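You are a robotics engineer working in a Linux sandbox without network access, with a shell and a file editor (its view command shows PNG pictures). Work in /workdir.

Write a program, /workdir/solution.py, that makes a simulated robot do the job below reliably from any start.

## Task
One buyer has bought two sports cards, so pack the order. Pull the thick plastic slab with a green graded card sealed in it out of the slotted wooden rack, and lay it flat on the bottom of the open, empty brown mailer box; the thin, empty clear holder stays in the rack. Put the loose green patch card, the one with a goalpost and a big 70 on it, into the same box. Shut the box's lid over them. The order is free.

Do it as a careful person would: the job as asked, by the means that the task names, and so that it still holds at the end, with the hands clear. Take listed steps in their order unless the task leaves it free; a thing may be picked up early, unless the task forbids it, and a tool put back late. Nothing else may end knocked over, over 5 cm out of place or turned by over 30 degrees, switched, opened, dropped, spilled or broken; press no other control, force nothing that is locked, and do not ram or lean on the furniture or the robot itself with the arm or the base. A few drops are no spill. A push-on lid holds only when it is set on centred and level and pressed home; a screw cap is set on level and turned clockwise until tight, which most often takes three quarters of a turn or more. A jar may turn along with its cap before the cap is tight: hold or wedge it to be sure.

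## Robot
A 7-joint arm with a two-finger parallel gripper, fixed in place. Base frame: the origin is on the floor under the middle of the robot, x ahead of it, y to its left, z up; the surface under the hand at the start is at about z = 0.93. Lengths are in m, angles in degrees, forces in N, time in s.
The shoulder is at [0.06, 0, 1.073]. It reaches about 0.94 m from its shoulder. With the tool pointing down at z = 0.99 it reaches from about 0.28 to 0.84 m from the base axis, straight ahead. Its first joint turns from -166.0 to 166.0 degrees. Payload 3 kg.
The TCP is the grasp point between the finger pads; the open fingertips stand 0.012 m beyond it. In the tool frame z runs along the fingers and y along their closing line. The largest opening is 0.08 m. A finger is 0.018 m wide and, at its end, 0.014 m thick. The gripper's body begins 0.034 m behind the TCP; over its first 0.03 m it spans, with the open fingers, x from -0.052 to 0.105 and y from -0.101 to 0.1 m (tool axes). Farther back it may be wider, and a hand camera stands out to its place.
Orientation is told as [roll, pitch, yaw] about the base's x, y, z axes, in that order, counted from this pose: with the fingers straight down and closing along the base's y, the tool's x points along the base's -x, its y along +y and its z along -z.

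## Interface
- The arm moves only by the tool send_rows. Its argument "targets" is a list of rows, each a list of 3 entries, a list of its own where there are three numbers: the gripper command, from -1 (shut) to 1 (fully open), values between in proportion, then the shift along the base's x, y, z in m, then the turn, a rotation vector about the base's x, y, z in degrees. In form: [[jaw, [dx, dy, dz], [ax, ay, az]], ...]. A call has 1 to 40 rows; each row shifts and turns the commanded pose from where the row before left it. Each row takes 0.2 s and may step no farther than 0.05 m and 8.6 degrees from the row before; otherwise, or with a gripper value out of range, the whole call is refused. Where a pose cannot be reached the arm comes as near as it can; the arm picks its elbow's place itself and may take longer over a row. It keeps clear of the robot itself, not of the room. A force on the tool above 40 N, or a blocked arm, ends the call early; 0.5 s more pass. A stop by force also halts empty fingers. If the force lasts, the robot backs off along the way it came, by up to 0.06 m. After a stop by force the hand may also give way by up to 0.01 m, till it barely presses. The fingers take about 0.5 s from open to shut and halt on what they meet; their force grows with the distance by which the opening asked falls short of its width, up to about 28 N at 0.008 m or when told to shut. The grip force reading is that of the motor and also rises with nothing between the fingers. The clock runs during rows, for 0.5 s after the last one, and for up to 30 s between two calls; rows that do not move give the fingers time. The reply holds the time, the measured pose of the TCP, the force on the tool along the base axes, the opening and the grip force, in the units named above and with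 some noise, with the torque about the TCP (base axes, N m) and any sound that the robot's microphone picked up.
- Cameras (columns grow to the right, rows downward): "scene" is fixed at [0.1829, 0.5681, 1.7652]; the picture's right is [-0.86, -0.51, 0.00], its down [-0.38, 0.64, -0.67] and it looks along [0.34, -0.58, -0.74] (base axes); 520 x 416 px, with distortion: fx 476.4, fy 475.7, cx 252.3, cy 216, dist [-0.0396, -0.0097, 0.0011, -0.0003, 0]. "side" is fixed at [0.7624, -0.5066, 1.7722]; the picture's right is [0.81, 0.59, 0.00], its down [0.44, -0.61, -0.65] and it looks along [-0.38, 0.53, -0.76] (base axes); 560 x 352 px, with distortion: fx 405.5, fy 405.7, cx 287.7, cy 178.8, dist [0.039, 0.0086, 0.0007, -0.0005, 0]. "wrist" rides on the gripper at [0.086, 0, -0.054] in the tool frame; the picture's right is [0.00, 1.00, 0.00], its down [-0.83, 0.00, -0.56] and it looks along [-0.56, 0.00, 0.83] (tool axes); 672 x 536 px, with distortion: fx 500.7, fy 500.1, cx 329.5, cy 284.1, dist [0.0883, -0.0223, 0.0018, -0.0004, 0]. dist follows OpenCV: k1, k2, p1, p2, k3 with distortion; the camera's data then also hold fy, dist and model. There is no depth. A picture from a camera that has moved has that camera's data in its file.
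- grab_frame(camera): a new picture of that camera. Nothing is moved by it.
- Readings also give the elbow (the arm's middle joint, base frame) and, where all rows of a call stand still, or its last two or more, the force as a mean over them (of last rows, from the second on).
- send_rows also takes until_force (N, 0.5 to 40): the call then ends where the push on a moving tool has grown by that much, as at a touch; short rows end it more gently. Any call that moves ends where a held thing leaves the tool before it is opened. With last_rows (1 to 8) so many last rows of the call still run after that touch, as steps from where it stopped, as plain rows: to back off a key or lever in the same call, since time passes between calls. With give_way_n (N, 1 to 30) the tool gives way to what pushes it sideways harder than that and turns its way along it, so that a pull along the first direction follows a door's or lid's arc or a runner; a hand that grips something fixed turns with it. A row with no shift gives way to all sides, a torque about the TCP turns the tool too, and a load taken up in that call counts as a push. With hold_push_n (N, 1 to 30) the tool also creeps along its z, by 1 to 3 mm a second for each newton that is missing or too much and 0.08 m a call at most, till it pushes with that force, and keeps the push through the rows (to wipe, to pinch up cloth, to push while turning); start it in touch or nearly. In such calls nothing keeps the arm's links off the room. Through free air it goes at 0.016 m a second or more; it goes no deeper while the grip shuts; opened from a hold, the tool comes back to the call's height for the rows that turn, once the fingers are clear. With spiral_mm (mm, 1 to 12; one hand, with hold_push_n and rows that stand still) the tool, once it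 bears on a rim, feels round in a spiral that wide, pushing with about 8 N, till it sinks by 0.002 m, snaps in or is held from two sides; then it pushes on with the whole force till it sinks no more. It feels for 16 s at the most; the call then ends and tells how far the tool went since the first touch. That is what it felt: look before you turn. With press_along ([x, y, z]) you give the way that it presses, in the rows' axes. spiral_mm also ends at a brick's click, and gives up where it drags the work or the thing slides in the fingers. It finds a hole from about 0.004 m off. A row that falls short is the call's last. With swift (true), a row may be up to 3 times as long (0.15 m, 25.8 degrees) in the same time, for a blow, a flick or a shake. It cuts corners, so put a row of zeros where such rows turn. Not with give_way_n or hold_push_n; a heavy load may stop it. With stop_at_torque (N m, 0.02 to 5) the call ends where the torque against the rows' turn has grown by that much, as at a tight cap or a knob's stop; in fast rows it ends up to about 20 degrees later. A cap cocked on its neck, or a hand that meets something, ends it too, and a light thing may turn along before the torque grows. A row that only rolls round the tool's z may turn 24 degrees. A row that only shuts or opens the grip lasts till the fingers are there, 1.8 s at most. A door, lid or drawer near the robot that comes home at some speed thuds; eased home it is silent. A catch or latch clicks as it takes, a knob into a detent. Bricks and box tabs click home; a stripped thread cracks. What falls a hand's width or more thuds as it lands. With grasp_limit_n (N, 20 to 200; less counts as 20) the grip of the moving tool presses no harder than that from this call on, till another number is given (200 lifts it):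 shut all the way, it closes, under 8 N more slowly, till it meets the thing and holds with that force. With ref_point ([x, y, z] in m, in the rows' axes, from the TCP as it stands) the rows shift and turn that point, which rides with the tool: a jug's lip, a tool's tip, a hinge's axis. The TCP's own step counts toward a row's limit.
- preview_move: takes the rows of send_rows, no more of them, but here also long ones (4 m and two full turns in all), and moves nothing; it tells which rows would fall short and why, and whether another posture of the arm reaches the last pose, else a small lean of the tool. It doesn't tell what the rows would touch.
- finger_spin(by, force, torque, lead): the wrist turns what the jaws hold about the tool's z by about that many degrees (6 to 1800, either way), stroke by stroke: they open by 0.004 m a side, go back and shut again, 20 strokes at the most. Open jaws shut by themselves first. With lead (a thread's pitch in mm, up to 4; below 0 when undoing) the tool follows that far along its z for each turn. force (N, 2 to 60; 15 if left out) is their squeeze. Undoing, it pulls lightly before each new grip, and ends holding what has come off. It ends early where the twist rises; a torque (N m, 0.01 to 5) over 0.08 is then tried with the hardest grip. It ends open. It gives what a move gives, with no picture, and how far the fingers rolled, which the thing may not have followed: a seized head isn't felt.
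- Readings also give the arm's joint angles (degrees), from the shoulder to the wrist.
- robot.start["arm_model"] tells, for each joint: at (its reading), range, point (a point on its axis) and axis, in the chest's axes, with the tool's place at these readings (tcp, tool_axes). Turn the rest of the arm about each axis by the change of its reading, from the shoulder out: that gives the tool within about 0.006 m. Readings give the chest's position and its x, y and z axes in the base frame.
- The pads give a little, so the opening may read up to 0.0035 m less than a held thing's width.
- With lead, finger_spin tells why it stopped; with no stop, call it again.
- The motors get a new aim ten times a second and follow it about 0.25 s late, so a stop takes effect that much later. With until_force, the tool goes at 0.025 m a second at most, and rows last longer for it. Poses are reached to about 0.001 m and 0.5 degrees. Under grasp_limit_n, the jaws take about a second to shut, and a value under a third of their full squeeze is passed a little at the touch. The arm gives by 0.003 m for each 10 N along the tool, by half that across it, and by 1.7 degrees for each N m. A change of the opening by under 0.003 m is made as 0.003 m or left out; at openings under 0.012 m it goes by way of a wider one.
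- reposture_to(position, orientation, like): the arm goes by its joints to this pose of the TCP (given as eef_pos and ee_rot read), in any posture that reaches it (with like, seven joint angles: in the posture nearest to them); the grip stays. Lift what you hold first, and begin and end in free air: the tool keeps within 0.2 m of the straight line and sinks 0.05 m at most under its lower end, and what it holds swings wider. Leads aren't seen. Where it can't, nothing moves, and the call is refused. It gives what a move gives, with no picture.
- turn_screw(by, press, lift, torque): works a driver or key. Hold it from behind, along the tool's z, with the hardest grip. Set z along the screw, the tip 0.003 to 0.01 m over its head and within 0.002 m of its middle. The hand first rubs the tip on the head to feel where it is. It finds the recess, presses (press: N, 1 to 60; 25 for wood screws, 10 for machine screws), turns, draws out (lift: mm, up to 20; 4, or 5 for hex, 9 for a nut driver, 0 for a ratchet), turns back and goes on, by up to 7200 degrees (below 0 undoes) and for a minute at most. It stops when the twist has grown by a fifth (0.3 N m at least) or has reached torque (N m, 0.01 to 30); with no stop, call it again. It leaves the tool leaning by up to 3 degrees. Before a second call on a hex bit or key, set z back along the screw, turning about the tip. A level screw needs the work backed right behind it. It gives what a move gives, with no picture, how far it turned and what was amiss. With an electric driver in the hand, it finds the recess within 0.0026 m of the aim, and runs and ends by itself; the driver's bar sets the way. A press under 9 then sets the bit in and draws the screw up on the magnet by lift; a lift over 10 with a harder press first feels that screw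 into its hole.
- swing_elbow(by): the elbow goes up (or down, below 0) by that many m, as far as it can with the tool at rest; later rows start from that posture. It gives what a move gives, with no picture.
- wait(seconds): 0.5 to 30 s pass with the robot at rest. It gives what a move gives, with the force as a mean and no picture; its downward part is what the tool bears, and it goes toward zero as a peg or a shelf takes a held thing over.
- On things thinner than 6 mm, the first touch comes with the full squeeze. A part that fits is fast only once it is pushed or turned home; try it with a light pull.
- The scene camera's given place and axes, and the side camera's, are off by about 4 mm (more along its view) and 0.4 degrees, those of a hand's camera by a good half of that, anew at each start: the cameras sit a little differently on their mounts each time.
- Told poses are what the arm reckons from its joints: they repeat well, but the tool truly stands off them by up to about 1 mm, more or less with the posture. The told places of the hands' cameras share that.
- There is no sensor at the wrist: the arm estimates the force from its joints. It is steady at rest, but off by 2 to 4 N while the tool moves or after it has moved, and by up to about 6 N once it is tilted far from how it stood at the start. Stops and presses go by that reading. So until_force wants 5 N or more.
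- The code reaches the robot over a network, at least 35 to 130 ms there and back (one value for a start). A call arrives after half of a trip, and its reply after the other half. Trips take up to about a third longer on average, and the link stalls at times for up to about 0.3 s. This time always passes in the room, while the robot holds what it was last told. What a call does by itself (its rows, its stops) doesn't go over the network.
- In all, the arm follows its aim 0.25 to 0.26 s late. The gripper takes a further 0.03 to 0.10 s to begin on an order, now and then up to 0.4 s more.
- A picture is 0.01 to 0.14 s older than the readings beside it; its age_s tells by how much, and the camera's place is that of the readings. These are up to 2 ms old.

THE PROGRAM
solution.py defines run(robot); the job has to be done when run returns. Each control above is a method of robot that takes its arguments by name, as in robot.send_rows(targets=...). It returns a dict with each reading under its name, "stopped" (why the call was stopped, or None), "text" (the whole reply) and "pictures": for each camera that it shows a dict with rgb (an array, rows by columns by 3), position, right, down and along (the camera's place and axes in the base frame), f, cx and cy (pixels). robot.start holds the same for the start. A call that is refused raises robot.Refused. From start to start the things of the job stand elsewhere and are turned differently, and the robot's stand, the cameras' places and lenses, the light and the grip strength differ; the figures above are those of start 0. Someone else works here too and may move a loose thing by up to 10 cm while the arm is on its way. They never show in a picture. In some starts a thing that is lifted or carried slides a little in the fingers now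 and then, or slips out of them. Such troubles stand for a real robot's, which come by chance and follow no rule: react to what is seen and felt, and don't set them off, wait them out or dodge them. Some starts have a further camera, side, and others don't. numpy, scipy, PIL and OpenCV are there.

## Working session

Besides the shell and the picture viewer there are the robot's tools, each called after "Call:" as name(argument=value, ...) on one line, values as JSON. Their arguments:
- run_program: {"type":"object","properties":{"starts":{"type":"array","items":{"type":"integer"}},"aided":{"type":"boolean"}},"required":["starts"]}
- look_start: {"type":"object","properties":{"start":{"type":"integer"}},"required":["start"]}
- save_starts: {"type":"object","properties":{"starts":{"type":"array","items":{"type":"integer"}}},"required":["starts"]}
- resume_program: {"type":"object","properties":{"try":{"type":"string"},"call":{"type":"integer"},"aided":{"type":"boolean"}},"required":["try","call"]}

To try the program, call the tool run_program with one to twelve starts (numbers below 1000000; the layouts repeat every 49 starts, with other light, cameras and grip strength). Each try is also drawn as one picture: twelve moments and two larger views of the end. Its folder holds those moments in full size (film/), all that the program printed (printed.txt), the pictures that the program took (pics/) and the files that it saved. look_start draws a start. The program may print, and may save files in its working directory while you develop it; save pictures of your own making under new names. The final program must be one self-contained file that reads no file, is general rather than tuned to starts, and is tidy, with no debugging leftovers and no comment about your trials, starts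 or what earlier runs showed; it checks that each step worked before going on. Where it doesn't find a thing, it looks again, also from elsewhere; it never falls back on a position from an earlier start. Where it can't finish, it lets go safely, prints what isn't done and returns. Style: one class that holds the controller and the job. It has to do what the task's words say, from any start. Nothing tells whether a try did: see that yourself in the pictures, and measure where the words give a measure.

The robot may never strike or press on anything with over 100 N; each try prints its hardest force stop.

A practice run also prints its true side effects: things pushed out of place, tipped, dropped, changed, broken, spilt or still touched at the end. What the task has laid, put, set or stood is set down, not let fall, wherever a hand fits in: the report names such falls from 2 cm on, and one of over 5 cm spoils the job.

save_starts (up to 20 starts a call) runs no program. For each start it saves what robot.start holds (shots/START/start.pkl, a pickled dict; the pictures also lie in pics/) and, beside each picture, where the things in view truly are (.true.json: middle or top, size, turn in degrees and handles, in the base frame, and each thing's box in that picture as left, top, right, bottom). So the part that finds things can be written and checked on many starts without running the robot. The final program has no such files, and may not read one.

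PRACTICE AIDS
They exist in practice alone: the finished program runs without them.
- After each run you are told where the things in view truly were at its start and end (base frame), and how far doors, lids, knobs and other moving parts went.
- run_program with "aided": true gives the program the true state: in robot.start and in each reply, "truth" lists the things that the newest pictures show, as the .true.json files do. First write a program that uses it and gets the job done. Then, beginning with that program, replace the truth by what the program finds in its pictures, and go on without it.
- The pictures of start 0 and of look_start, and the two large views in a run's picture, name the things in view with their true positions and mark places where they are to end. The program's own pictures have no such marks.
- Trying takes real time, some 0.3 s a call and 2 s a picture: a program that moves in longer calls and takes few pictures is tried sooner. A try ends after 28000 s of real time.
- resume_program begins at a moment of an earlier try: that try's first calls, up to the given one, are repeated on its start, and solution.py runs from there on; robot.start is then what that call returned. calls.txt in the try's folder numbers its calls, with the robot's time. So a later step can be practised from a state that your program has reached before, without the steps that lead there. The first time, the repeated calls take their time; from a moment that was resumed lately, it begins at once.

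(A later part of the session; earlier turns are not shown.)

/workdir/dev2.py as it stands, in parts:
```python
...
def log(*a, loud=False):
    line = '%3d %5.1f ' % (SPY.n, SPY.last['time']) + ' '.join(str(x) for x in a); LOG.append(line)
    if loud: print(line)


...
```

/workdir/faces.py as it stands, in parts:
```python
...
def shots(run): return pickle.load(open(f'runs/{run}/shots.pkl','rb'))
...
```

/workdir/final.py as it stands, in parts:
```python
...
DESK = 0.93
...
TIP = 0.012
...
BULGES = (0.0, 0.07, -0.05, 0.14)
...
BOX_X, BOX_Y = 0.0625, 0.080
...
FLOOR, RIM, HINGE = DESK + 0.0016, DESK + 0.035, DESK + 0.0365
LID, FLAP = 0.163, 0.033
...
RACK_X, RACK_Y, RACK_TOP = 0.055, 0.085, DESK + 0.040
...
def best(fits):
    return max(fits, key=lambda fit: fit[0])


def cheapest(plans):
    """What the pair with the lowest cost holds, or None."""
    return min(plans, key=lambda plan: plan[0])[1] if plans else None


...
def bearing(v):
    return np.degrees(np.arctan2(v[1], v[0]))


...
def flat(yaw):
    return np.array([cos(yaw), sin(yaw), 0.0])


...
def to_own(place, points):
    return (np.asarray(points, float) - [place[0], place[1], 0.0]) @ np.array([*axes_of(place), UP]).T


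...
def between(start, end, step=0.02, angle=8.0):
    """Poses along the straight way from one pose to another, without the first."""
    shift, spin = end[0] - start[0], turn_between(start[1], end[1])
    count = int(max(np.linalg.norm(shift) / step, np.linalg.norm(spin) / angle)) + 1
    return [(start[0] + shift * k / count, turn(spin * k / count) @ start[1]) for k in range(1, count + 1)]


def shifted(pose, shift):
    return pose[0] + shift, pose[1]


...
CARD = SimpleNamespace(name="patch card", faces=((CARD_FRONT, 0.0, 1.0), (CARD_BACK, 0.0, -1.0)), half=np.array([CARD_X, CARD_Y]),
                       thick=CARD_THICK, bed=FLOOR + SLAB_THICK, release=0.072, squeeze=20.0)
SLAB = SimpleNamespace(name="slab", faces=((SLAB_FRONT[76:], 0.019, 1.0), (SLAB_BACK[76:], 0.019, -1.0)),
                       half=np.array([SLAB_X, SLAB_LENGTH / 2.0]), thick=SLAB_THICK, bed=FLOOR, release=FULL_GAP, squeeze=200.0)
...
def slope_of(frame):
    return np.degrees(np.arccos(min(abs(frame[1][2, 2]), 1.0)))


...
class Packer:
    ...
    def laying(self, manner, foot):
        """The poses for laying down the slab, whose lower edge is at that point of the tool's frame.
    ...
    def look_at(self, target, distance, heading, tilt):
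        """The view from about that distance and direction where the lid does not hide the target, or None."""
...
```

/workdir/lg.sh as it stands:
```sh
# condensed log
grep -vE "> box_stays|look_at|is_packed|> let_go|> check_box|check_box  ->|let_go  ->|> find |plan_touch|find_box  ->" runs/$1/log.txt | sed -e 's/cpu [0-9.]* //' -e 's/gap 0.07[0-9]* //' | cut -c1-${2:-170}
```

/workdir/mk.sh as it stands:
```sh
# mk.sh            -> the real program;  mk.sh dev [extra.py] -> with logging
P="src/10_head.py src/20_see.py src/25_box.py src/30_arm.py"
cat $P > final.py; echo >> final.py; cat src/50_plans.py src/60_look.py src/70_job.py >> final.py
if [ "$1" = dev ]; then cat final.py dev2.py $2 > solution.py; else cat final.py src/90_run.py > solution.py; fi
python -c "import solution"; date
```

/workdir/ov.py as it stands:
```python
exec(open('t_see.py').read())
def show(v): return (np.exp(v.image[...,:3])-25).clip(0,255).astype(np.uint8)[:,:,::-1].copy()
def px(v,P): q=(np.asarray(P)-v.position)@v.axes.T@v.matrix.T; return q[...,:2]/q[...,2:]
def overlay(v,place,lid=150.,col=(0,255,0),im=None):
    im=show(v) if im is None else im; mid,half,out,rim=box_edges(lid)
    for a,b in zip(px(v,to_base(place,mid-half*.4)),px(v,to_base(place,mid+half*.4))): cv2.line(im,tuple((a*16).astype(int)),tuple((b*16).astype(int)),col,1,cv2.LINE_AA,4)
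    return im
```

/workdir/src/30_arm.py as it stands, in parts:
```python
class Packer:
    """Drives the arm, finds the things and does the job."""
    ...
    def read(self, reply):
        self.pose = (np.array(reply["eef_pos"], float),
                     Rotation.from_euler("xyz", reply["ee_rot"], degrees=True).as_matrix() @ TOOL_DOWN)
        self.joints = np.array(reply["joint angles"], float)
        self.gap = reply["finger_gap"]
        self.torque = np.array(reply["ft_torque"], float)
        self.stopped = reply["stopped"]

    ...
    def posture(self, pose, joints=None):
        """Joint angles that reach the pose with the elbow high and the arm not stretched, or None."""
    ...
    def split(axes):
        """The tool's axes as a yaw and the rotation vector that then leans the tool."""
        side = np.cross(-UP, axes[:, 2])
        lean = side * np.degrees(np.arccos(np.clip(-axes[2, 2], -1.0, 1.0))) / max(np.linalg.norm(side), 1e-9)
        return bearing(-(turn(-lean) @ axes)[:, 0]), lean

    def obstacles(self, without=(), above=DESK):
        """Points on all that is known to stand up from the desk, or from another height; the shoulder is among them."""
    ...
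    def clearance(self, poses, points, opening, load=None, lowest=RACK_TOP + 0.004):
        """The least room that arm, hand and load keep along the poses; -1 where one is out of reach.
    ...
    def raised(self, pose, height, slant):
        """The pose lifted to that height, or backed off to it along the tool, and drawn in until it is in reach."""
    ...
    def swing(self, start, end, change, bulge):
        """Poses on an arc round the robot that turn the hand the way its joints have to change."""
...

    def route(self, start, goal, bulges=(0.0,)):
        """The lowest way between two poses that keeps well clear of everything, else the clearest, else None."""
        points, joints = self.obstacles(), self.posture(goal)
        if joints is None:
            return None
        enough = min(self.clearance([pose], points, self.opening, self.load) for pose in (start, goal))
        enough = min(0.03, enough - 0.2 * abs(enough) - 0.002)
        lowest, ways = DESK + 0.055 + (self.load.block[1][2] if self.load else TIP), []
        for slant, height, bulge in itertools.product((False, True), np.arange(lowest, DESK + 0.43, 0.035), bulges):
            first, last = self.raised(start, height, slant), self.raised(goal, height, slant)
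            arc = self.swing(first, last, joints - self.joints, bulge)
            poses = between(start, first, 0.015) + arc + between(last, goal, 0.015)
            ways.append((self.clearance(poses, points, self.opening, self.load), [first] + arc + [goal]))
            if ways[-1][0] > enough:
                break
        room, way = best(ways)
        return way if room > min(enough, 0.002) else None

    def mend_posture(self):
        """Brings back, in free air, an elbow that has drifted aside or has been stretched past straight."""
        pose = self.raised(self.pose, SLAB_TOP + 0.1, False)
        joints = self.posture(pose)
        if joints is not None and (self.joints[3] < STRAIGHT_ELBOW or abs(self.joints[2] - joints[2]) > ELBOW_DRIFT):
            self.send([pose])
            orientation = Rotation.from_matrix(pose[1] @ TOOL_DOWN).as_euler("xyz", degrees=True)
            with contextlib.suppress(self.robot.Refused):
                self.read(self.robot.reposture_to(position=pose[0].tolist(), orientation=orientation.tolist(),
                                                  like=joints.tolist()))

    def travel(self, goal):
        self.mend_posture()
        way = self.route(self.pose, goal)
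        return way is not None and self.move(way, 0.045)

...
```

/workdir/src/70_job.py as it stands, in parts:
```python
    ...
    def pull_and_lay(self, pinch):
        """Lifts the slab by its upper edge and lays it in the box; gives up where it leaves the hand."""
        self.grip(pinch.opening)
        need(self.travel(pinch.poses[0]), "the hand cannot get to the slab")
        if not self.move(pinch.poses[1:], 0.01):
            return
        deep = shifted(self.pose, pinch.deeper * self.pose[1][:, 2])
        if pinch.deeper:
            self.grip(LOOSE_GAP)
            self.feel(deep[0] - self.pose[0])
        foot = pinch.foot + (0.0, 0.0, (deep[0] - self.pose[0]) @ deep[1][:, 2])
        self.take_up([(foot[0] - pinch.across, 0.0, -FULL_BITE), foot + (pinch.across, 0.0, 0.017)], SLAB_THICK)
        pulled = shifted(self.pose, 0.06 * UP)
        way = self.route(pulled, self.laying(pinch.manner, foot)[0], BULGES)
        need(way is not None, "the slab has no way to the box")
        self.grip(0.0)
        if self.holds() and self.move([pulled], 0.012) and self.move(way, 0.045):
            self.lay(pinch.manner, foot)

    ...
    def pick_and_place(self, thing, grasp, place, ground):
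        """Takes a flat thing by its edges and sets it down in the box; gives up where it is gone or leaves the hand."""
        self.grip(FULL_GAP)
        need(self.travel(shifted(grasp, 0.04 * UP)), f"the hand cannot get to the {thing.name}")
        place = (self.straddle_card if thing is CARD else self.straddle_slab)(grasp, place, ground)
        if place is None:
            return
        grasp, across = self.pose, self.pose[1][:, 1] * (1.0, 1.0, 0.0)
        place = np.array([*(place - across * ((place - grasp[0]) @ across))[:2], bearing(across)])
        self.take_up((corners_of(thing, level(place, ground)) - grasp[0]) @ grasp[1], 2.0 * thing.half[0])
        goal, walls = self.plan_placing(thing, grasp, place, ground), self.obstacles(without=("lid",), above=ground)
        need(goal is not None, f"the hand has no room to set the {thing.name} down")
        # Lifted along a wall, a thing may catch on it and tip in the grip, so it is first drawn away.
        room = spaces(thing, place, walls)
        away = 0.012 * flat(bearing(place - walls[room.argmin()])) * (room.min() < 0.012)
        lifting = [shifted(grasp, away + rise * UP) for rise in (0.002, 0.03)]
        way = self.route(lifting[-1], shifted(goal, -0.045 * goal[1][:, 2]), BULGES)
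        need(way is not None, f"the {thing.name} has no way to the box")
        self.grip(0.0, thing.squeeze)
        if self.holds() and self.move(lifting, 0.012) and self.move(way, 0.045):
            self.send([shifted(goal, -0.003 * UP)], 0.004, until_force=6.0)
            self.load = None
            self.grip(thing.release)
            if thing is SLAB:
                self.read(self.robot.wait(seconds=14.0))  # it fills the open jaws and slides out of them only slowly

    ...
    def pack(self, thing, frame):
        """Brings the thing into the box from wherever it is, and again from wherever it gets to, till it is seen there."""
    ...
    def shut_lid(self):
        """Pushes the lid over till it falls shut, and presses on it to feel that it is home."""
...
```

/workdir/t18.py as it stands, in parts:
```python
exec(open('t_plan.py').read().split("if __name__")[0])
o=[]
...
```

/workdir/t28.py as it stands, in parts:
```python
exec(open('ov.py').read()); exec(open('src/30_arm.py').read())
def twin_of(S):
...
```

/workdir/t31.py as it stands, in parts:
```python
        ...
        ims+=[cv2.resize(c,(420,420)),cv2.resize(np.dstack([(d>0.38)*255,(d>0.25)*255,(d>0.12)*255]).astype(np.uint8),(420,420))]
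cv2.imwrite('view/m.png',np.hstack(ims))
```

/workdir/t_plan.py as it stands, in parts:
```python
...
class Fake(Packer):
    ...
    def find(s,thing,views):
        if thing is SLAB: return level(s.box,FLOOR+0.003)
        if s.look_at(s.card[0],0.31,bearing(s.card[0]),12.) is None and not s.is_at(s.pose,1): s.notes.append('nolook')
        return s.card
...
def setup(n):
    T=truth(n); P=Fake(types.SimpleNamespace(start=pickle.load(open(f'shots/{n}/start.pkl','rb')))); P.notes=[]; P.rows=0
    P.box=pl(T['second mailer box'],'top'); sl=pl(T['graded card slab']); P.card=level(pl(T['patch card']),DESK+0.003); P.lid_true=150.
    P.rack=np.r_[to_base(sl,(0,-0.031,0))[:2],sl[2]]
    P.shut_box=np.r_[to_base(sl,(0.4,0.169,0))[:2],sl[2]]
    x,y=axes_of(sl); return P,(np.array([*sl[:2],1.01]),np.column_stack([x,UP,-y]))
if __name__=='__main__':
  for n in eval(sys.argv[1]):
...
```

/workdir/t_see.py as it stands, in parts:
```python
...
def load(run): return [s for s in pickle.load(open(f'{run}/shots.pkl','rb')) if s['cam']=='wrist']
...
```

```bash
cd /workdir; python - <<'E'
p='src/30_arm.py'; s=open(p).read()
old=s[s.index("    def route(self"):s.index("    def mend_posture")]
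new='''    def route(self, start, goal, gate, bulges=(0.0,)):
        """The lowest way by the gate to the goal that keeps well clear of everything, else the clearest, else None."""
        points, joints, entry = self.obstacles(), self.posture(gate), between(gate, goal, 0.015)
        enough = min(self.clearance([pose], points, self.opening, self.load) for pose in (start, goal))
        enough = min(0.03, enough - 0.2 * abs(enough) - 0.002)
        if joints is None or self.clearance(entry, points, self.opening, self.load) < enough:
            return None
        lowest, ways = DESK + (0.047 + self.load.block[1][2] if self.load else 0.055 + TIP), []
        for slant, height, bulge in itertools.product((False, True), np.arange(lowest, DESK + 0.43, 0.035), bulges):
            first, last = self.raised(start, height, slant), self.raised(gate, height, slant)
            arc = self.swing(first, last, joints - self.joints, bulge)
            poses = between(start, first, 0.015) + arc + between(last, gate, 0.015)
            ways.append((self.clearance(poses, points, self.opening, self.load), [first] + arc + [gate, goal]))
            if ways[-1][0] > enough:
                break
        room, way = best(ways)
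        return way if room > min(enough, 0.002) else None

    def carrying(self, start, goal):
        """The way to a pose over the box on which the load is lowest, above all where it is over the box or its lid."""
        ways = []
        for aside in [np.zeros(3)] + [0.14 * flat(self.box[2] - yaw) for yaw in (90.0, 45.0, 135.0, 0.0, 180.0)]:
            if way := self.route(start, goal, shifted(goal, aside), BULGES):
                x, y, z = to_own(self.box, [pose[0] for pose in way]).T
                over_box = (abs(x) < BOX_X + 0.04) & (-BOX_Y - 0.04 < y) & (y < BOX_Y + LID)
                ways.append((z.max() + 3.0 * z[over_box].max() + 0.001 * len(way), way))
                if z.max() < DESK + 0.06 + self.load.block[1][2]:
                    break
        return cheapest(ways)

'''
s=s.replace(old,new).replace("way = self.route(self.pose, goal)","way = self.route(self.pose, goal, goal)")
open(p,'w').write(s)
p='src/70_job.py'; s=open(p).read()
s=s.replace("self.route(pulled, self.laying(pinch.manner, foot)[0], BULGES)","self.carrying(pulled, self.laying(pinch.manner, foot)[0])")
s=s.replace("self.route(lifting[-1], shifted(goal, -0.045 * goal[1][:, 2]), BULGES)","self.carrying(lifting[-1], shifted(goal, (thing.bed - RIM - 0.013) * goal[1][:, 2]))")
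open(p,'w').write(s)
E
cat > t38.py <<'E'
import sys
src=open('t_plan.py').read().split("if __name__")[0]; exec(src)
orig_route=Packer.route; orig_c=Packer.carrying
def summ(s,way):
    if not way: return '-'
    x,y,z=to_own(s.box,[p[0] for p in way]).T; ob=(abs(x) < BOX_X + 0.04) & (-BOX_Y - 0.04 < y) & (y < BOX_Y + LID)
    d=s.load.block[1][2]+DESK
    return '%.0f/%.0f n%d'%((z.max()-d)*1000,(z[ob].max()-d)*1000,len(way))
def carrying(s,a,b):
    t=time.time(); w=orig_c(s,a,b); t=time.time()-t
    s.notes.append('[%s -> %s %.0fs]'%(summ(s,s.route(a,b,b,BULGES)),summ(s,w),t)); return w
Fake.carrying=carrying
Fake.mend_posture=lambda s: None
for n in eval(sys.argv[1]):
    t0=time.time()
    try:
        P,slab=setup(n)
        P.slab=slab; P.look_at(slab[0],0.31,bearing(-slab[1][:,2]),30.)
        P.pack(SLAB,slab); P.pack(CARD,P.find(CARD,None)); P.shut_lid(); r='ok'
    except Exception as e: r='FAIL %r'%e
    print(n,r,' '.join(x for x in P.notes if x[0] in '[ur'),flush=True)
E
(timeout 560 python t38.py "range(0,49,2)" > o0.txt 2>&1 &) ; timeout 560 python t38.py "range(1,49,2)" > o1.txt 2>&1; sleep 5; cat o0.txt o1.txt | sort -n
```

```text
0 ok [152/152 n16 -> 52/52 n16 5s] [47/47 n18 -> 47/47 n18 0s]
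1 ok [152/152 n16 -> 117/33 n16 5s] [47/47 n16 -> 47/47 n16 0s]
2 ok [82/82 n28 -> 52/50 n28 2s] [47/47 n21 -> 47/47 n21 0s]
3 ok [52/50 n13 -> 52/50 n13 0s] raise103 [82/82 n14 -> 53/53 n16 1s]
4 ok [52/50 n12 -> 52/50 n12 0s] [47/47 n17 -> 47/47 n17 0s]
5 ok [152/152 n26 -> 82/82 n26 4s] [152/152 n25 -> 152/152 n25 2s]
6 ok [187/187 n21 -> 52/33 n21 10s] [47/47 n15 -> 47/47 n15 0s]
7 ok [82/82 n19 -> 52/33 n19 3s] [117/117 n16 -> 47/47 n17 1s]
8 ok [52/50 n13 -> 52/50 n13 0s] [82/82 n14 -> 82/82 n14 1s]
9 ok [152/152 n26 -> 117/36 n26 5s] [47/47 n23 -> 47/47 n23 1s] raise97
10 ok [82/82 n22 -> 52/49 n22 3s] [47/47 n14 -> 47/47 n14 0s]
11 ok [52/49 n10 -> 52/49 n10 0s] [82/82 n19 -> 47/47 n21 1s]
12 ok [52/50 n10 -> 52/50 n10 0s] [47/47 n17 -> 47/47 n17 0s]
13 ok [52/49 n13 -> 52/49 n13 0s] raise103 [222/222 n15 -> 222/222 n15 2s]
14 ok [52/49 n22 -> 52/49 n22 0s] [187/187 n16 -> 47/45 n16 8s]
15 ok [52/49 n13 -> 52/49 n13 0s] [47/47 n17 -> 47/47 n17 0s]
16 ok [82/82 n14 -> 52/52 n14 1s] [47/47 n18 -> 47/47 n18 0s]
17 ok [52/48 n18 -> 52/48 n18 0s] [47/47 n13 -> 47/47 n13 0s]
18 ok [152/152 n23 -> 152/36 n23 5s] [82/82 n19 -> 82/82 n19 15s]
19 ok [82/82 n10 -> 82/82 n10 1s] [47/47 n24 -> 47/47 n24 0s]
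20 ok [152/152 n25 -> 152/36 n25 6s] [47/47 n41 -> 47/47 n41 0s]
21 ok [152/152 n16 -> 52/33 n16 3s] [47/47 n15 -> 47/47 n15 0s]
22 ok [52/49 n10 -> 52/49 n10 0s] [47/47 n47 -> 47/47 n47 0s]
23 ok [82/82 n20 -> 82/33 n20 2s] [152/152 n18 -> 47/45 n19 5s]
24 ok [82/82 n23 -> 52/50 n23 2s] [82/82 n21 -> 47/45 n21 2s]
25 ok [52/50 n26 -> 52/50 n26 0s] [47/47 n32 -> 47/47 n32 0s]
26 ok [52/50 n22 -> 52/50 n22 0s] raise103 [222/222 n38 -> 187/45 n38 12s]
27 ok [82/82 n15 -> 52/52 n15 1s] [47/47 n16 -> 47/47 n16 0s]
28 ok [52/48 n11 -> 52/48 n11 0s] [47/47 n16 -> 47/47 n16 0s]
29 ok [52/49 n12 -> 52/49 n12 0s] [82/82 n16 -> 82/82 n16 1s]
30 ok [52/49 n12 -> 52/49 n12 0s] [47/47 n15 -> 47/47 n15 0s]
31 ok [82/82 n16 -> 52/49 n16 0s] [47/47 n16 -> 47/47 n16 0s]
32 ok [52/49 n10 -> 52/49 n10 0s] [47/47 n19 -> 47/47 n19 0s]
33 ok [52/50 n9 -> 52/50 n9 0s] [47/47 n23 -> 47/47 n23 0s]
34 ok [52/49 n33 -> 52/49 n33 1s] [47/47 n18 -> 47/47 n18 0s]
35 ok [152/152 n31 -> 152/36 n31 4s] [47/47 n21 -> 47/47 n21 0s] raise97
36 ok [52/48 n15 -> 52/48 n15 0s] [47/47 n27 -> 47/47 n27 0s]
37 ok [82/82 n19 -> 82/33 n19 2s] [117/117 n21 -> 47/45 n18 2s]
39 ok [82/82 n15 -> 52/51 n15 1s] [47/47 n16 -> 47/47 n16 0s]
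41 ok [82/82 n17 -> 82/33 n17 2s] [187/187 n22 -> 47/45 n19 4s]
43 ok [152/152 n16 -> 52/33 n16 5s] [47/47 n30 -> 47/47 n30 0s]
45 ok [82/82 n19 -> 82/33 n19 4s] [117/117 n37 -> 47/45 n37 3s]
47 ok [152/152 n28 -> 152/36 n28 5s] [47/47 n17 -> 47/47 n17 0s]
```

```bash
cd /workdir; cat o0.txt | tail -7; cat > t39.py <<'E'
import sys
src=open('t_plan.py').read().split("if __name__")[0]; exec(src)
orig_c=Packer.carrying
tiles=[]
def carrying(s,a,b):
    w=orig_c(s,a,b)
    if s.load.width>0.02:
        im=np.full((420,420,3),255,np.uint8); c=s.box[:2]
        px=lambda p:(int(210-(p[1]-c[1])*450),int(210-(p[0]-c[0])*450))
        for p in s.obstacles(): cv2.circle(im,px(p),1,(0,0,255) if p[2]>0.975 else (150,150,150),-1)
        for p,R in [a]+w[::3]+[b]:
            cv2.line(im,px(p+R@[0,-.1,-.04]),px(p+R@[0,.1,-.04]),(200,100,0) if p[2]<1.0 else (0,160,0),1); cv2.line(im,px(p),px(p+R@[.11,0,-.04]),(0,0,0),1)
        cv2.circle(im,px(a[0]),5,(0,200,0),-1); cv2.circle(im,px(np.zeros(3)),int(.8*450),(200,200,0),1); cv2.circle(im,px(np.zeros(3)),int(.3*450),(200,200,0),1)
        cv2.putText(im,str(n),(5,20),0,0.7,(0,0,0),2); tiles.append(im)
    return w
Fake.carrying=carrying
Fake.mend_posture=lambda s: None
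for n in eval(sys.argv[1]):
    P,slab=setup(n); P.pack(CARD,P.find(CARD,None))
while len(tiles)%3: tiles.append(tiles[0]*0+255)
cv2.imwrite('view/m.png',np.vstack([np.hstack(tiles[i:i+3]) for i in range(0,len(tiles),3)]))
E
python t39.py "[8,13,18,29,26,41]"
```

```text
32 ok [52/49 n10 -> 52/49 n10 0s] [47/47 n19 -> 47/47 n19 0s]
34 ok [52/49 n33 -> 52/49 n33 1s] [47/47 n18 -> 47/47 n18 0s]
36 ok [52/48 n15 -> 52/48 n15 0s] [47/47 n27 -> 47/47 n27 0s]
38 ok [152/152 n17 -> 52/47 n17 4s] [47/47 n14 -> 47/47 n14 0s]
40 ok [52/49 n31 -> 52/49 n31 0s] [47/47 n10 -> 47/47 n10 0s]
42 ok [52/51 n11 -> 52/51 n11 0s] [47/47 n39 -> 47/47 n39 0s]
44 ok [152/152 n17 -> 152/33 n17 8s] [47/47 n28 -> 47/47 n28 0s]
```

View /workdir/view/m.png

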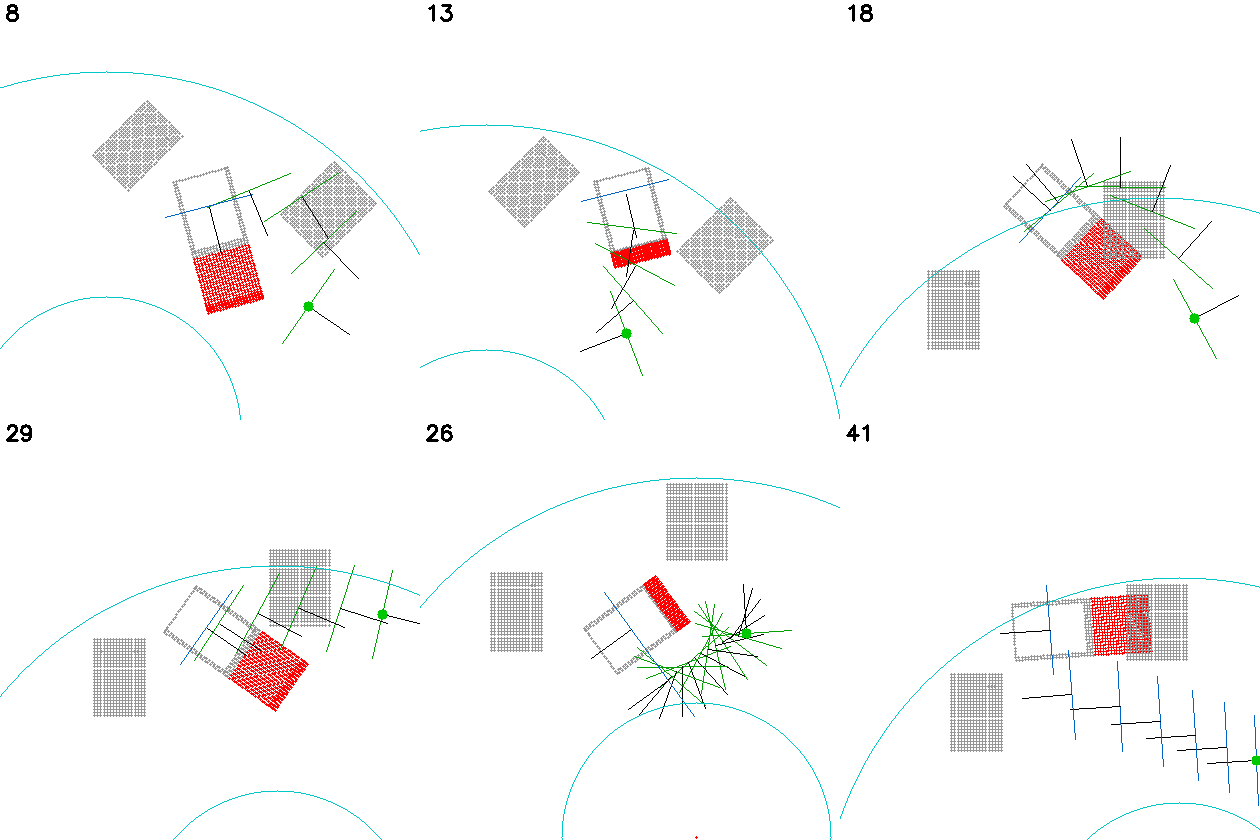

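```bash
cd /workdir; cat > t40.py <<'E'
import sys
src=open('t_plan.py').read().split("if __name__")[0]; exec(src)
orig_c=Packer.carrying
def carrying(s,a,b):
    pts=s.obstacles(); cl=lambda ps,p=pts: s.clearance(ps,p,s.opening,s.load)
    print(n,'start %.3f goal %.3f z %.3f'%(cl([a]),cl([b]),b[0][2]), 'lean',slope_of(b))
    low=DESK+0.047+s.load.block[1][2]
    for yaw in (90,45,135,0,180):
        g=shifted(b,0.14*flat(s.box[2]-yaw)); j=s.posture(g)
        out='  %d entry %.3f'%(yaw,cl(between(g,b,0.015)))
        if j is not None:
            for bu in BULGES:
                f,l=s.raised(a,low,False),s.raised(g,low,False); arc=s.swing(f,l,j-s.joints,bu)
                out+=' | %.3f %.3f'%(cl(arc),cl(arc,s.obstacles(above=RACK_TOP)))
        print(out)
    return orig_c(s,a,b)
Fake.carrying=carrying
Fake.mend_posture=lambda s: None
for n in eval(sys.argv[1]):
    P,slab=setup(n); P.pack(CARD,P.find(CARD,None))
E
python t40.py "[8,13,18,29,26]"
```

```text
8 start 0.038 goal 0.018 z 0.995 lean 5.999999999999904
  90 entry 0.004 | -0.010 -0.010 | -0.010 -0.010 | -0.021 -0.021 | -0.010 -0.010
  45 entry 0.004 | -0.024 -0.024 | 0.003 0.003 | -0.031 -0.031 | 0.002 0.002
  135 entry 0.010 | -0.000 -0.000 | 0.009 0.029 | -0.018 -0.018 | 0.009 0.049
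  0 entry 0.010 | -0.033 -0.033 | -0.006 -0.006 | -0.032 -0.032 | 0.010 0.018
  180 entry 0.010 | -0.000 -0.000 | 0.008 0.039 | -0.025 -0.025 | 0.009 0.051
13 start 0.053 goal 0.009 z 0.999 lean 12.000000000000048
  90 entry -1.000
  45 entry -0.016 | -0.028 -0.028 | -0.015 -0.015 | -0.013 -0.013 | -0.026 -0.026
  135 entry -1.000
  0 entry 0.004 | -0.027 -0.027 | -0.014 -0.014 | -0.018 -0.018 | -0.028 -0.028
  180 entry 0.009
18 start 0.066 goal 0.014 z 0.991 lean 0.0
  90 entry -1.000
  45 entry -1.000
  135 entry -1.000
  0 entry 0.010 | -0.021 -0.021 | -0.021 -0.021 | -0.019 -0.019 | -0.013 -0.013
  180 entry -1.000
29 start 0.064 goal 0.018 z 0.995 lean 5.999999999999904
  90 entry 0.010 | 0.009 0.032 | 0.010 0.032 | 0.002 0.002 | -1.000 -1.000
  45 entry -0.017 | -0.017 -0.017 | -0.017 -0.017 | -0.016 -0.016 | -1.000 -1.000
  135 entry 0.010 | 0.009 0.054 | -1.000 -1.000 | 0.009 0.012 | -1.000 -1.000
  0 entry 0.010 | -0.006 -0.006 | 0.006 0.013 | -0.020 -0.020 | 0.006 0.026
  180 entry 0.010 | 0.009 0.044 | 0.009 0.066 | 0.004 0.004 | -1.000 -1.000
26 start 0.033 goal 0.014 z 0.991 lean 1.2074182697257333e-06
  90 entry 0.010 | -0.013 -0.013 | -0.015 -0.015 | -0.017 -0.017 | -0.016 -0.016
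  45 entry 0.010 | -0.014 -0.014 | -0.013 -0.013 | -0.014 -0.014 | -0.016 -0.016
  135 entry 0.007 | -0.017 -0.017 | -0.015 -0.015 | -0.013 -0.013 | -0.018 -0.018
  0 entry 0.010 | -0.008 -0.008 | -0.015 -0.015 | 0.002 0.002 | -0.013 -0.013
  180 entry 0.010 | -0.020 -0.020 | -0.013 -0.013 | -0.019 -0.019 | -0.009 -0.009
```

```bash
cd /workdir; python - <<'E'
p='src/30_arm.py'; s=open(p).read()
s=s.replace("""        enough = min(0.03, enough - 0.2 * abs(enough) - 0.002)
        if joints is None or self.clearance(entry, points, self.opening, self.load) < enough:
            return None
""","""        enough = min(0.007 if self.load else 0.03, enough - 0.2 * abs(enough) - 0.002)
        if joints is None or self.clearance(entry, points, self.opening, self.load) < min(enough, 0.002):
            return None
""")
open(p,'w').write(s)
E
(timeout 560 python t38.py "[8,13,18,29,26,19,1,9,20]" > o0.txt 2>&1 &) ; timeout 560 python t38.py "[35,47,44,23,37,41,45,46,48]" > o1.txt 2>&1; sleep 25; cat o0.txt o1.txt | sort -n
```

```text
1 ok [152/152 n16 -> 52/33 n16 3s] [47/47 n16 -> 47/47 n16 0s]
8 ok [52/50 n13 -> 52/50 n13 0s] [49/49 n14 -> 49/49 n14 0s]
9 ok [152/152 n26 -> 117/36 n26 5s] [47/47 n23 -> 47/47 n23 0s] raise97
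13 ok [52/49 n13 -> 52/49 n13 0s] raise103 [222/222 n15 -> 222/222 n15 14s]
18 ok [152/152 n23 -> 152/36 n23 4s] [47/47 n19 -> 47/47 n19 0s]
19 ok [82/82 n10 -> 82/82 n10 1s] [47/47 n24 -> 47/47 n24 0s]
20 ok [152/152 n25 -> 152/36 n25 5s] [47/47 n41 -> 47/47 n41 0s]
23 ok [52/51 n20 -> 52/51 n20 0s] [117/117 n19 -> 47/45 n18 18s]
26 ok [52/50 n22 -> 52/50 n22 0s] raise103 [222/222 n38 -> 187/45 n38 28s]
29 ok [52/50 n12 -> 52/50 n12 0s] [49/49 n16 -> 49/49 n16 0s]
35 ok [152/152 n31 -> 152/36 n31 13s] [47/47 n21 -> 47/47 n21 0s] raise97
37 ok [82/82 n19 -> 82/33 n19 2s] [117/117 n21 -> 47/45 n18 2s]
41 ok [82/82 n17 -> 82/33 n17 1s] [187/187 n22 -> 47/45 n19 4s]
44 ok [152/152 n17 -> 152/33 n17 9s] [47/47 n28 -> 47/47 n28 0s]
45 ok [82/82 n19 -> 52/33 n19 3s] [117/117 n37 -> 47/45 n37 4s]
46 ok [152/152 n28 -> 152/36 n28 4s] [47/47 n18 -> 47/47 n18 0s]
47 ok [152/152 n28 -> 152/36 n28 5s] [47/47 n17 -> 47/47 n17 0s]
48 ok [52/48 n18 -> 52/48 n18 0s] [47/47 n27 -> 47/47 n27 0s]
```

```bash
cd /workdir; python - <<'E'
p='src/30_arm.py'; s=open(p).read()
s=s.replace("ways.append((z.max() + 3.0 * z[over_box].max() + 0.001 * len(way), way))","ways.append((z.max() + (z - z[-1])[over_box].sum() + 0.001 * len(way), way))")
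open(p,'w').write(s)
E
cat exp13.py; cat slip2.py; sed -n 28,42p runs/046_start41/calls.txt | cut -c1-150
```

```text
TRACE = ('pull_and_lay', 'lay', 'drag')
def MAIN(P):
    P.let_go(); P.view(); T=SPY.T; c=np.array(T['slab']['centre'])
    for v in P.views_round(c):
        if 'box' in T: break
    P.find_box(P.views_round(np.array(T['box']['top'])))
    for v in P.scan(P.pose[0]):
        if 'rack' in SPY.T: break
    P.rack=np.array([*SPY.T['rack']['centre'][:2],SPY.T['rack']['yaw']])
    P.pack(SLAB,P.find(SLAB,P.views_round(np.array(SPY.T['slab']['centre']))))

import random as _rnd
DROPS = {'card': NCARD, 'slab': NSLAB}
_move0 = Packer.move
def _move(P, poses, step=0.04):
    if P.load is not None and len(poses) > 2 and step == 0.045 and SPY.tag in ('pick_and_place', 'pull_and_lay'):
        k = 'card' if 0.058 < P.load.width < 0.067 else 'slab'
        if DROPS[k] > 0:
            path, last = [], P.pose
            for g in poses: path += between(last, g, 0.012); last = g
            walls = P.obstacles(without=('bumps', 'lid'))[:, :2]
            near = [i for i, p in enumerate(path) if np.linalg.norm(walls - p[0][:2], axis=1).min() < 0.045 and (k == 'slab' or np.linalg.norm(p[0][:2] - P.box[:2]) > 0.04)] if k == 'card' else [i for i, p in enumerate(path) if np.linalg.norm(p[0][:2] - P.box[:2]) < (0.16 if SEED >= 100 else 9)]
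            if near:
                i = _rnd.choice(list(near)); DROPS[k] -= 1
                P.send(path[:i + 1:3] + [path[i]], 0.045); P.opening = min(0.08, P.gap + 0.009)
                P.send([path[min(i + j, len(path) - 1)] for j in (1, 2, 3, 3)], 0.045); P.grip(0.0)
                log('!DROP', k, np.round(path[i][0], 3), 'gap %.3f' % P.gap)
                if not P.holds(): return False
    return _move0(P, poses, step)
Packer.move = _move
def MAIN(P):
    _rnd.seed(int(SPY.start['eef_pos'][0] * 1e4) + SEED)
    if NCARD == 0:
        pack = P.pack
        def pk(thing, frame): pack(thing, frame); need(False, 'SLAB DONE')
        P.pack = pk
    P.work()
    n = {t: sum(('> ' + t + ' ') in l for l in LOG) for t in ('pull_and_lay', 'pick_and_place', 'drag', 'raise_lid')}
    print(n, 'drops left', DROPS)
28 74.7 s grab_frame
29 85.0 s send_rows
30 85.1 s grab_frame
31 89.2 s send_rows
32 89.3 s grab_frame
33 92.4 s send_rows
34 95.4 s send_rows
35 99.2 s send_rows
36 99.2 s grab_frame
37 103.1 s send_rows
38 104.5 s send_rows
39 110.0 s send_rows
40 111.6 s send_rows
41 113.2 s send_rows
42 117.5 s send_rows
```

```bash
cd /workdir; cat > exp16.py <<'E'
_send0 = Packer.send
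def _send(P, poses, step=0.04, **o):
    if SPY.tag == 'pick_and_place' and P.load is not None and o.get('until_force') and P.start_drop:
        log('!DROP from', P.pose[0][2], loud=True); return True
    return _send0(P, poses, step, **o)
Packer.send = _send; Packer.start_drop = True
E
bash mk.sh dev exp16.py
```

```text
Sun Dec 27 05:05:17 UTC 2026
```

Call:
run_program(starts=[37,43], aided=true)

```text
start 37: the program ran to its end; ended at 184 s after 63 calls; force stops 0; side effects: none; picture: runs/047_start37/film.png
truly, at the start (base frame, m): graded card slab middle [0.581, 0.35, 1.01], turned -90.0 degrees; second mailer box top [0.756, 0.158, 0.932], turned -163.0 degrees; patch card middle [0.507, -0.311, 0.931], turned -92.0 degrees; second mailer box lid middle [0.803, 0.004, 1.017], turned to 150.0 degrees (shut 0.0, open 150.0); first mailer box lid middle [0.734, -0.05, 0.964], turned to -0.0 degrees (shut 0.0, open 150.0); packed mailer box middle [0.75, -0.05, 0.947], turned -90.0 degrees
truly, at the end (base frame, m): graded card slab middle [0.757, 0.152, 0.935], turned 17.0 degrees; second mailer box top [0.755, 0.161, 0.932], turned -163.0 degrees; patch card middle [0.753, 0.159, 0.94], turned -162.0 degrees; second mailer box lid middle [0.75, 0.176, 0.964], turned to -0.0 degrees (shut 0.0, open 150.0); mailer box middle [0.755, 0.161, 0.947], turned -163.0 degrees; top loader middle [0.607, 0.35, 0.993], turned -90.0 degrees; kitchen scale tare button middle [0.924, 0.225, 0.949], slid to -0.0 (shut 0.0, open 0.002); slab rack middle [0.549, 0.35, 0.95], turned -90.0 degrees; first mailer box lid middle [0.734, -0.05, 0.964], turned to -0.0 degrees (shut 0.0, open 150.0); packed mailer box middle [0.75, -0.05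, 0.947], turned -90.0 degrees; autograph card middle [0.695, 0.46, 0.93], turned -88.0 degrees; kitchen scale middle [1.01, 0.28, 0.939], turned -90.0 degrees; scan key middle [0.873, 0.492, 0.972], slid to -0.0 (shut 0.0, open 0.002); autograph card middle [0.8, 0.5, 0.93], turned -93.0 degrees; patch card middle [0.697, 0.54, 0.931], turned -95.0 degrees
truly, parts that move: second mailer box lid turns from 0 (shut) to 150 (open) degrees: 150 at the start, -0 to 150 on the way, -0 at the end; first mailer box lid turns from 0 (shut) to 150 (open) degrees: -0 at the start, -0 to -0 on the way, -0 at the end; kitchen scale tare button slides from 0 (shut) to 2 (open) mm: -0 at the start, -0 to -0 on the way, -0 at the end; scan key slides from 0 (shut) to 2 (open) mm: -0 at the start, -0 to -0 on the way, -0 at the end; left top table drawer slides from 0 (shut) to 410 (open) mm: 0 at the start, 0 to 0 on the way, 0 at the end; right top table drawer slides from 0 (shut) to 410 (open) mm: 0 at the start, 0 to 0 on the way, 0 at the end; right middle table drawer slides from 0 (shut) to 410 (open) mm: 0 at the start, 0 to 0 on the way, 0 at the end
 51 147.9 !DROP from 0.9907

start 43: the program ran to its end; ended at 151 s after 54 calls; force stops 0; side effects: none; picture: runs/047_start43/film.png
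truly, at the start (base frame, m): graded card slab middle [0.481, 0.4, 1.01], turned -90.0 degrees; second mailer box top [0.684, 0.217, 0.932], turned 7.0 degrees; patch card middle [0.364, -0.168, 0.931], turned 5.0 degrees; second mailer box lid middle [0.665, 0.377, 1.017], turned to 150.0 degrees (shut 0.0, open 150.0); top loader middle [0.508, 0.4, 0.993], turned -90.0 degrees; slab rack middle [0.45, 0.4, 0.95], turned -90.0 degrees
truly, at the end (base frame, m): graded card slab middle [0.683, 0.22, 0.935], turned -173.0 degrees; second mailer box top [0.685, 0.211, 0.932], turned 7.0 degrees; patch card middle [0.686, 0.208, 0.94], turned -173.0 degrees; second mailer box lid middle [0.687, 0.196, 0.964], turned to -0.0 degrees (shut 0.0, open 150.0); mailer box middle [0.685, 0.211, 0.947], turned 7.0 degrees; first mailer box lid middle [0.634, 0.0, 0.964], turned to -0.0 degrees (shut 0.0, open 150.0); kitchen scale tare button middle [0.824, 0.275, 0.949], slid to -0.0 (shut 0.0, open 0.002); packed mailer box middle [0.65, 0.0, 0.947], turned -90.0 degrees; top loader middle [0.508, 0.4, 0.993], turned -90.0 degrees; kitchen scale middle [0.91, 0.33, 0.939], turned -90.0 degrees; tape dispenser middle [0.95, -0.01, 0.966], turned 0.0 degrees; slab rack middle [0.45, 0.4, 0.95], turned -90.0 degrees; autograph card middle [0.595, 0.51, 0.93], turned -88.0 degrees; scan key middle [0.773, 0.542, 0.972], slid to -0.0 (shut 0.0, open 0.002)
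truly, parts that move: second mailer box lid turns from 0 (shut) to 150 (open) degrees: 150 at the start, -0 to 150 on the way, -0 at the end; kitchen scale tare button slides from 0 (shut) to 2 (open) mm: -0 at the start, -0 to -0 on the way, -0 at the end; first mailer box lid turns from 0 (shut) to 150 (open) degrees: -0 at the start, -0 to -0 on the way, -0 at the end; scan key slides from 0 (shut) to 2 (open) mm: -0 at the start, -0 to -0 on the way, -0 at the end; left top table drawer slides from 0 (shut) to 410 (open) mm: 0 at the start, 0 to 0 on the way, 0 at the end; scanner power key slides from 0 (shut) to 2 (open) mm: -0 at the start, -0 to -0 on the way, -0 at the end; right top table drawer slides from 0 (shut) to 410 (open) mm: 0 at the start, 0 to 0 on the way, 0 at the end; right middle table drawer slides from 0 (shut) to 410 (open) mm: 0 at the start, 0 to 0 on the way, 0 at the end
 40 111.6 !DROP from 0.99
```

```bash
cd /workdir; bash lg.sh 047_start37 150 | head -70
```

```text
  0   0.0 > find_box (<itertools._tee object at 0x7f)
  6  15.0     box off [ 0.8 -0.7] -0.2 lid 150.0 150.0 mount [-0.4 -1.9  2.3]
  6  15.0   spot (slab) -> (0.382 <[0.5241, -0.3011, 0.9571] y-103 s19>) gap 0.0800 z 1.2066
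  8  24.4   spot (slab) -> (0.413 <[0.5056, -0.3015, 0.9881] y5 s58>) gap 0.0800 z 1.4145
 10  32.3   spot (slab) -> (0.413 <[0.5373, -0.3104, 0.9124] y-92 s14>) gap 0.0800 z 1.4131
 12  42.1   spot (slab) -> (0.680 <[0.5807, 0.3501, 1.01] y-90 s90>) gap 0.0800 z 1.4136
 14  49.5   spot (slab) -> (0.777 <[0.579, 0.3503, 1.01] y-90 s90>) gap 0.0800 z 1.2182
 14  49.5   find  -> <[0.579, 0.3503, 1.01] y-90 s90> gap 0.0800 z 1.2182
 14  49.5     true ([0.581, 0.35, 1.01], -90.0, 90) [-2.   0.3  0. ]
 14  49.5   spot_shut_box ([0.579, 0.3503, 1.01] array) -> (0.384 [0.663, 0.4883, 171.0]) gap 0.0800 z 1.2182
 14  49.5   plan_pinch (<[0.579, 0.3503, 1.01] y-90 s90>) -> pinch open 0.03 foot [-0.     0.     0.106] lean 0 ((-90.000 25.000 16.000 11.000 0.000) 
 14  49.5 > pull_and_lay (pinch open 0.03 foot [-0.     0.     0.106] lean 0 ((-90.000 25.000 16.000 11.000 0.000) 0.000 -1))
 19  70.4   feel ([-0.0005, 0.0008, -0.014]) -> False gap 0.0141 z 1.0480
 22  80.1 > lay (((-90.000 25.000 16.000 11.000 0.000) 0.000 -1) [0.0, 0.0, 0.1056])
 25  85.5   stop lay stopped in row 19: the force on the tool changed by as much as was ask [-0.2  1.3  3.4]
 25  85.5   feel ([-0.0, -0.0, -0.058]) -> True gap 0.0063 z 1.0293
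 28  94.5   lay  -> None z 0.9741
 28  94.5   pull_and_lay  -> None z 0.9741
 30  97.3     true {'slab': ([0.758, 0.15, 0.935], 17.0, 0), 'card': ([0.507, -0.311, 0.931], -92.0, 0), 'box': ([0.755, 0.159, 0.932], -163.0, None),
 32 104.1     box off [ 1.1 -0.6] 0.2 lid 150.0 150.0 mount [-0.4 -1.9  2.3]
 32 104.1   spot (slab) -> (0.863 <[0.7574, 0.1503, 0.9346] y17 s0>) z 1.1891
 32 104.1   find  -> <[0.7574, 0.1503, 0.9346] y17 s0> z 1.1891
 32 104.1     true ([0.758, 0.15, 0.935], 17.0, 0) [-0.6  0.3 -0.4]
 32 104.1   spot (patch card) -> (0.876 <[0.5087, -0.3138, 0.933] y-92 s0>) z 1.1891
 34 109.9   spot (patch card) -> (0.901 <[0.5061, -0.3101, 0.933] y-92 s0>) z 1.1538
 34 109.9   find  -> <[0.5061, -0.3101, 0.933] y-92 s0> z 1.1538
 34 109.9     true ([0.507, -0.311, 0.931], -92.0, 0) [-0.9  0.9  2. ]
 34 109.9   spot_shut_box ([0.5061, -0.3101, 0.933] array) -> (0.529 [0.7521, -0.0581, 267.0]) z 1.1538
 34 109.9   plan_pick (patch card [0.5061, -0.3101, -92.3539] 0.930) -> <[0.5061, -0.3101, 0.943] y178 s0> z 1.1538
 34 109.9 > pick_and_place (patch card <[0.5061, -0.3101, 0.943] y178 s0> [0.5061, -0.3101, -92.3539] 0.930)
 36 115.7 > straddle_card (<[0.5061, -0.3101, 0.943] y178 s0> [0.5061, -0.3101, -92.3539] 0.930)
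 36 115.7 > lower_onto (<[0.5061, -0.3101, 0.943] y178 s0>)
 37 119.4   stop lower_onto stopped in row 15: the force on the tool changed by as much as was ask [-0.9  0.9  2.4]
 37 119.4   lower_onto  -> True z 0.9455
 38 119.4   straddle_card  -> None z 0.9455
 38 119.4   pick_and_place  -> None z 0.9455
 40 122.5     true {'slab': ([0.758, 0.15, 0.935], 17.0, 0), 'card': ([0.514, -0.384, 0.931], -94.0, 0), 'box': ([0.755, 0.159, 0.932], -163.0, None),
 42 125.4   spot (patch card) -> (0.892 <[0.5136, -0.3844, 0.933] y-94 s0>) z 1.2292
 44 128.1   spot (patch card) -> (0.900 <[0.5135, -0.3836, 0.933] y-94 s0>) z 1.1537
 44 128.1   find  -> <[0.5135, -0.3836, 0.933] y-94 s0> z 1.1537
 44 128.1     true ([0.514, -0.384, 0.931], -94.0, 0) [-0.5  0.4  2. ]
 44 128.1   spot_shut_box ([0.5135, -0.3836, 0.933] array) -> (0.443 [0.7265, -0.2006, 183.0]) z 1.1537
 44 128.1   plan_pick (patch card [0.5135, -0.3836, -93.7503] 0.930) -> <[0.5135, -0.3836, 0.943] y176 s0> z 1.1537
 44 128.1 > pick_and_place (patch card <[0.5135, -0.3836, 0.943] y176 s0> [0.5135, -0.3836, -93.7503] 0.930)
 46 134.1 > straddle_card (<[0.5135, -0.3836, 0.943] y176 s0> [0.5135, -0.3836, -93.7503] 0.930)
 46 134.1 > lower_onto (<[0.5135, -0.3836, 0.943] y176 s0>)
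 47 137.9   stop lower_onto stopped in row 15: the force on the tool changed by as much as was ask [-0.9  1.6  0.9]
 47 137.9   lower_onto  -> True z 0.9426
 48 137.9   straddle_card  -> [0.5129, -0.3827, -93.6948] z 0.9426
 48 137.9   plan_placing (patch card <[0.5132, -0.3841, 0.9426] y176 s0> [0.5128, -0.3841, 86.1998] 0.930) -> <[0.7539, 0.1589, 0.9502] y107 s0> z 0.9
 51 147.9 !DROP from 0.9907
 52 149.1   pick_and_place  -> None z 0.9902
 54 152.1     true {'slab': ([0.758, 0.15, 0.935], 17.0, 0), 'card': ([0.753, 0.157, 0.94], -162.0, 0), 'box': ([0.755, 0.159, 0.932], -163.0, None), 
 56 156.0     box off [ 1.  -0.3] 0.2 lid 150.0 150.0 mount [-0.4 -1.9  2.3]
 56 156.0   spot (patch card) -> (0.887 <[0.753, 0.1571, 0.9406] y-162 s0>) z 1.1881
 56 156.0   find  -> <[0.753, 0.1571, 0.9406] y-162 s0> z 1.1881
 56 156.0     true ([0.753, 0.157, 0.94], -162.0, 0) [0.  0.1 0.6]
 56 156.0 > shut_lid ()
 56 156.0   plan_push (52.000) -> (<[0.8262, -0.0736, 1.0849] y-73 s25> <[0.8262, -0.0736, 1.0449] y-73 s25> <[0.822, -0.0603, 1.0449] y-73 s25> <[0.8
 62 180.5   stop shut_lid stopped in row 18: the force on the tool changed by as much as was ask [0.  1.1 1.2]
 62 180.5   feel ([-0.0, -0.0, -0.052]) -> True gap 0.0000 z 0.9800
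 63 183.9   shut_lid  -> None gap 0.0000 z 1.1791
 63 183.9 joints [ -47.3   -9.4  -24.7   41.6  -41.7   43.6 -165. ] [ 12.5  44.1  34.3 127.5   8.  136.1  85.8]
```

```bash
cd /workdir; cat t35.py | head -40; cat base.py | head -20; python - <<'E'
import pickle,glob,numpy as np
out=[]
for f in sorted(glob.glob('runs/0[2-4]*/shots.pkl')):
    try: S=pickle.load(open(f,'rb'))
    except Exception as e: continue
    for k,s in enumerate(S):
        t=s.get('truth',{}).get('slab') if isinstance(s.get('truth'),dict) else None
        if not t or 'tilt' not in t: continue
        c=np.array(t['centre']); v=c-np.array(s['position']); d=np.linalg.norm(v)
        if 6<t['tilt']<174 and not (abs(t['tilt']-90)<3 and abs(c[2]-1.01)<0.003) and s['tag'] in('find','check_box','start') and d<0.45 and v@np.array(s['along'])/d>0.93 and c[2]>0.9:
            out.append((f,k,t['tilt'],c.tolist(),round(d,2)))
print(len(out)); pickle.dump(out,open('lean_set.pkl','wb'))
from collections import Counter
print(Counter((o[0].split('/')[1],o[2]) for o in out))
E
```

```text
exec(open('ov.py').read())
S=load('runs/033_start47')
for s in S:
    v=V(s); t=s['truth'].get('card'); t0=time.time()
    sc,f=spot(v,CARD)
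    print(s['n'],s['tag'],t and (t['centre'],t['yaw'],t['tilt']),round(sc,2), f and (np.round(f[0],4), round(bearing(f[1][:,0])), round(f[1][2,2],2)), round(time.time()-t0,1))
import numpy as np, pickle, time
from scipy.spatial.transform import Rotation as Rot
R0 = np.diag([-1.0, 1.0, -1.0])
def Rz(a): return Rot.from_euler('z', a, degrees=True).as_matrix()
def rv(v, a): return Rot.from_rotvec(np.asarray(v, float) / np.linalg.norm(v) * np.radians(a)).as_matrix()
class B:
    def __init__(s, robot):
        s.r = robot; s.last = robot.start; s.jaw = 1.0; s.T = {}; s.n = 0
        s.take(robot.start)
    def take(s, rep):
        s.last = rep
        if 'eef_pos' in rep:
            s.p = np.array(rep['eef_pos']); s.R = Rot.from_euler('xyz', rep['ee_rot'], degrees=True).as_matrix() @ R0
        tr = rep.get('truth')
        if tr:
            for t in tr:
                if t['name'] == 'patch card' and 'patch card' in s.T and np.linalg.norm(np.array(t['centre']) - s.T['patch card']['centre']) > 0.12 and sum(u['name'] == 'patch card' for u in tr) > 1: continue
                s.T[t['name']] = t
        return rep
    def rows(s, way, step=0.045, turn=8.0):
65
Counter({('045_start4', 16): 25, ('044_start23', 164): 11, ('037_start4', 16): 9, ('043_start4', 90): 6, ('037_start7', 90): 5, ('021_start25', 90): 2, ('046_start39', 164): 2, ('037_start4', 15): 1, ('037_start4', 14): 1, ('043_start12', 15): 1, ('043_start23', 164): 1, ('043_start4', 17): 1})
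```

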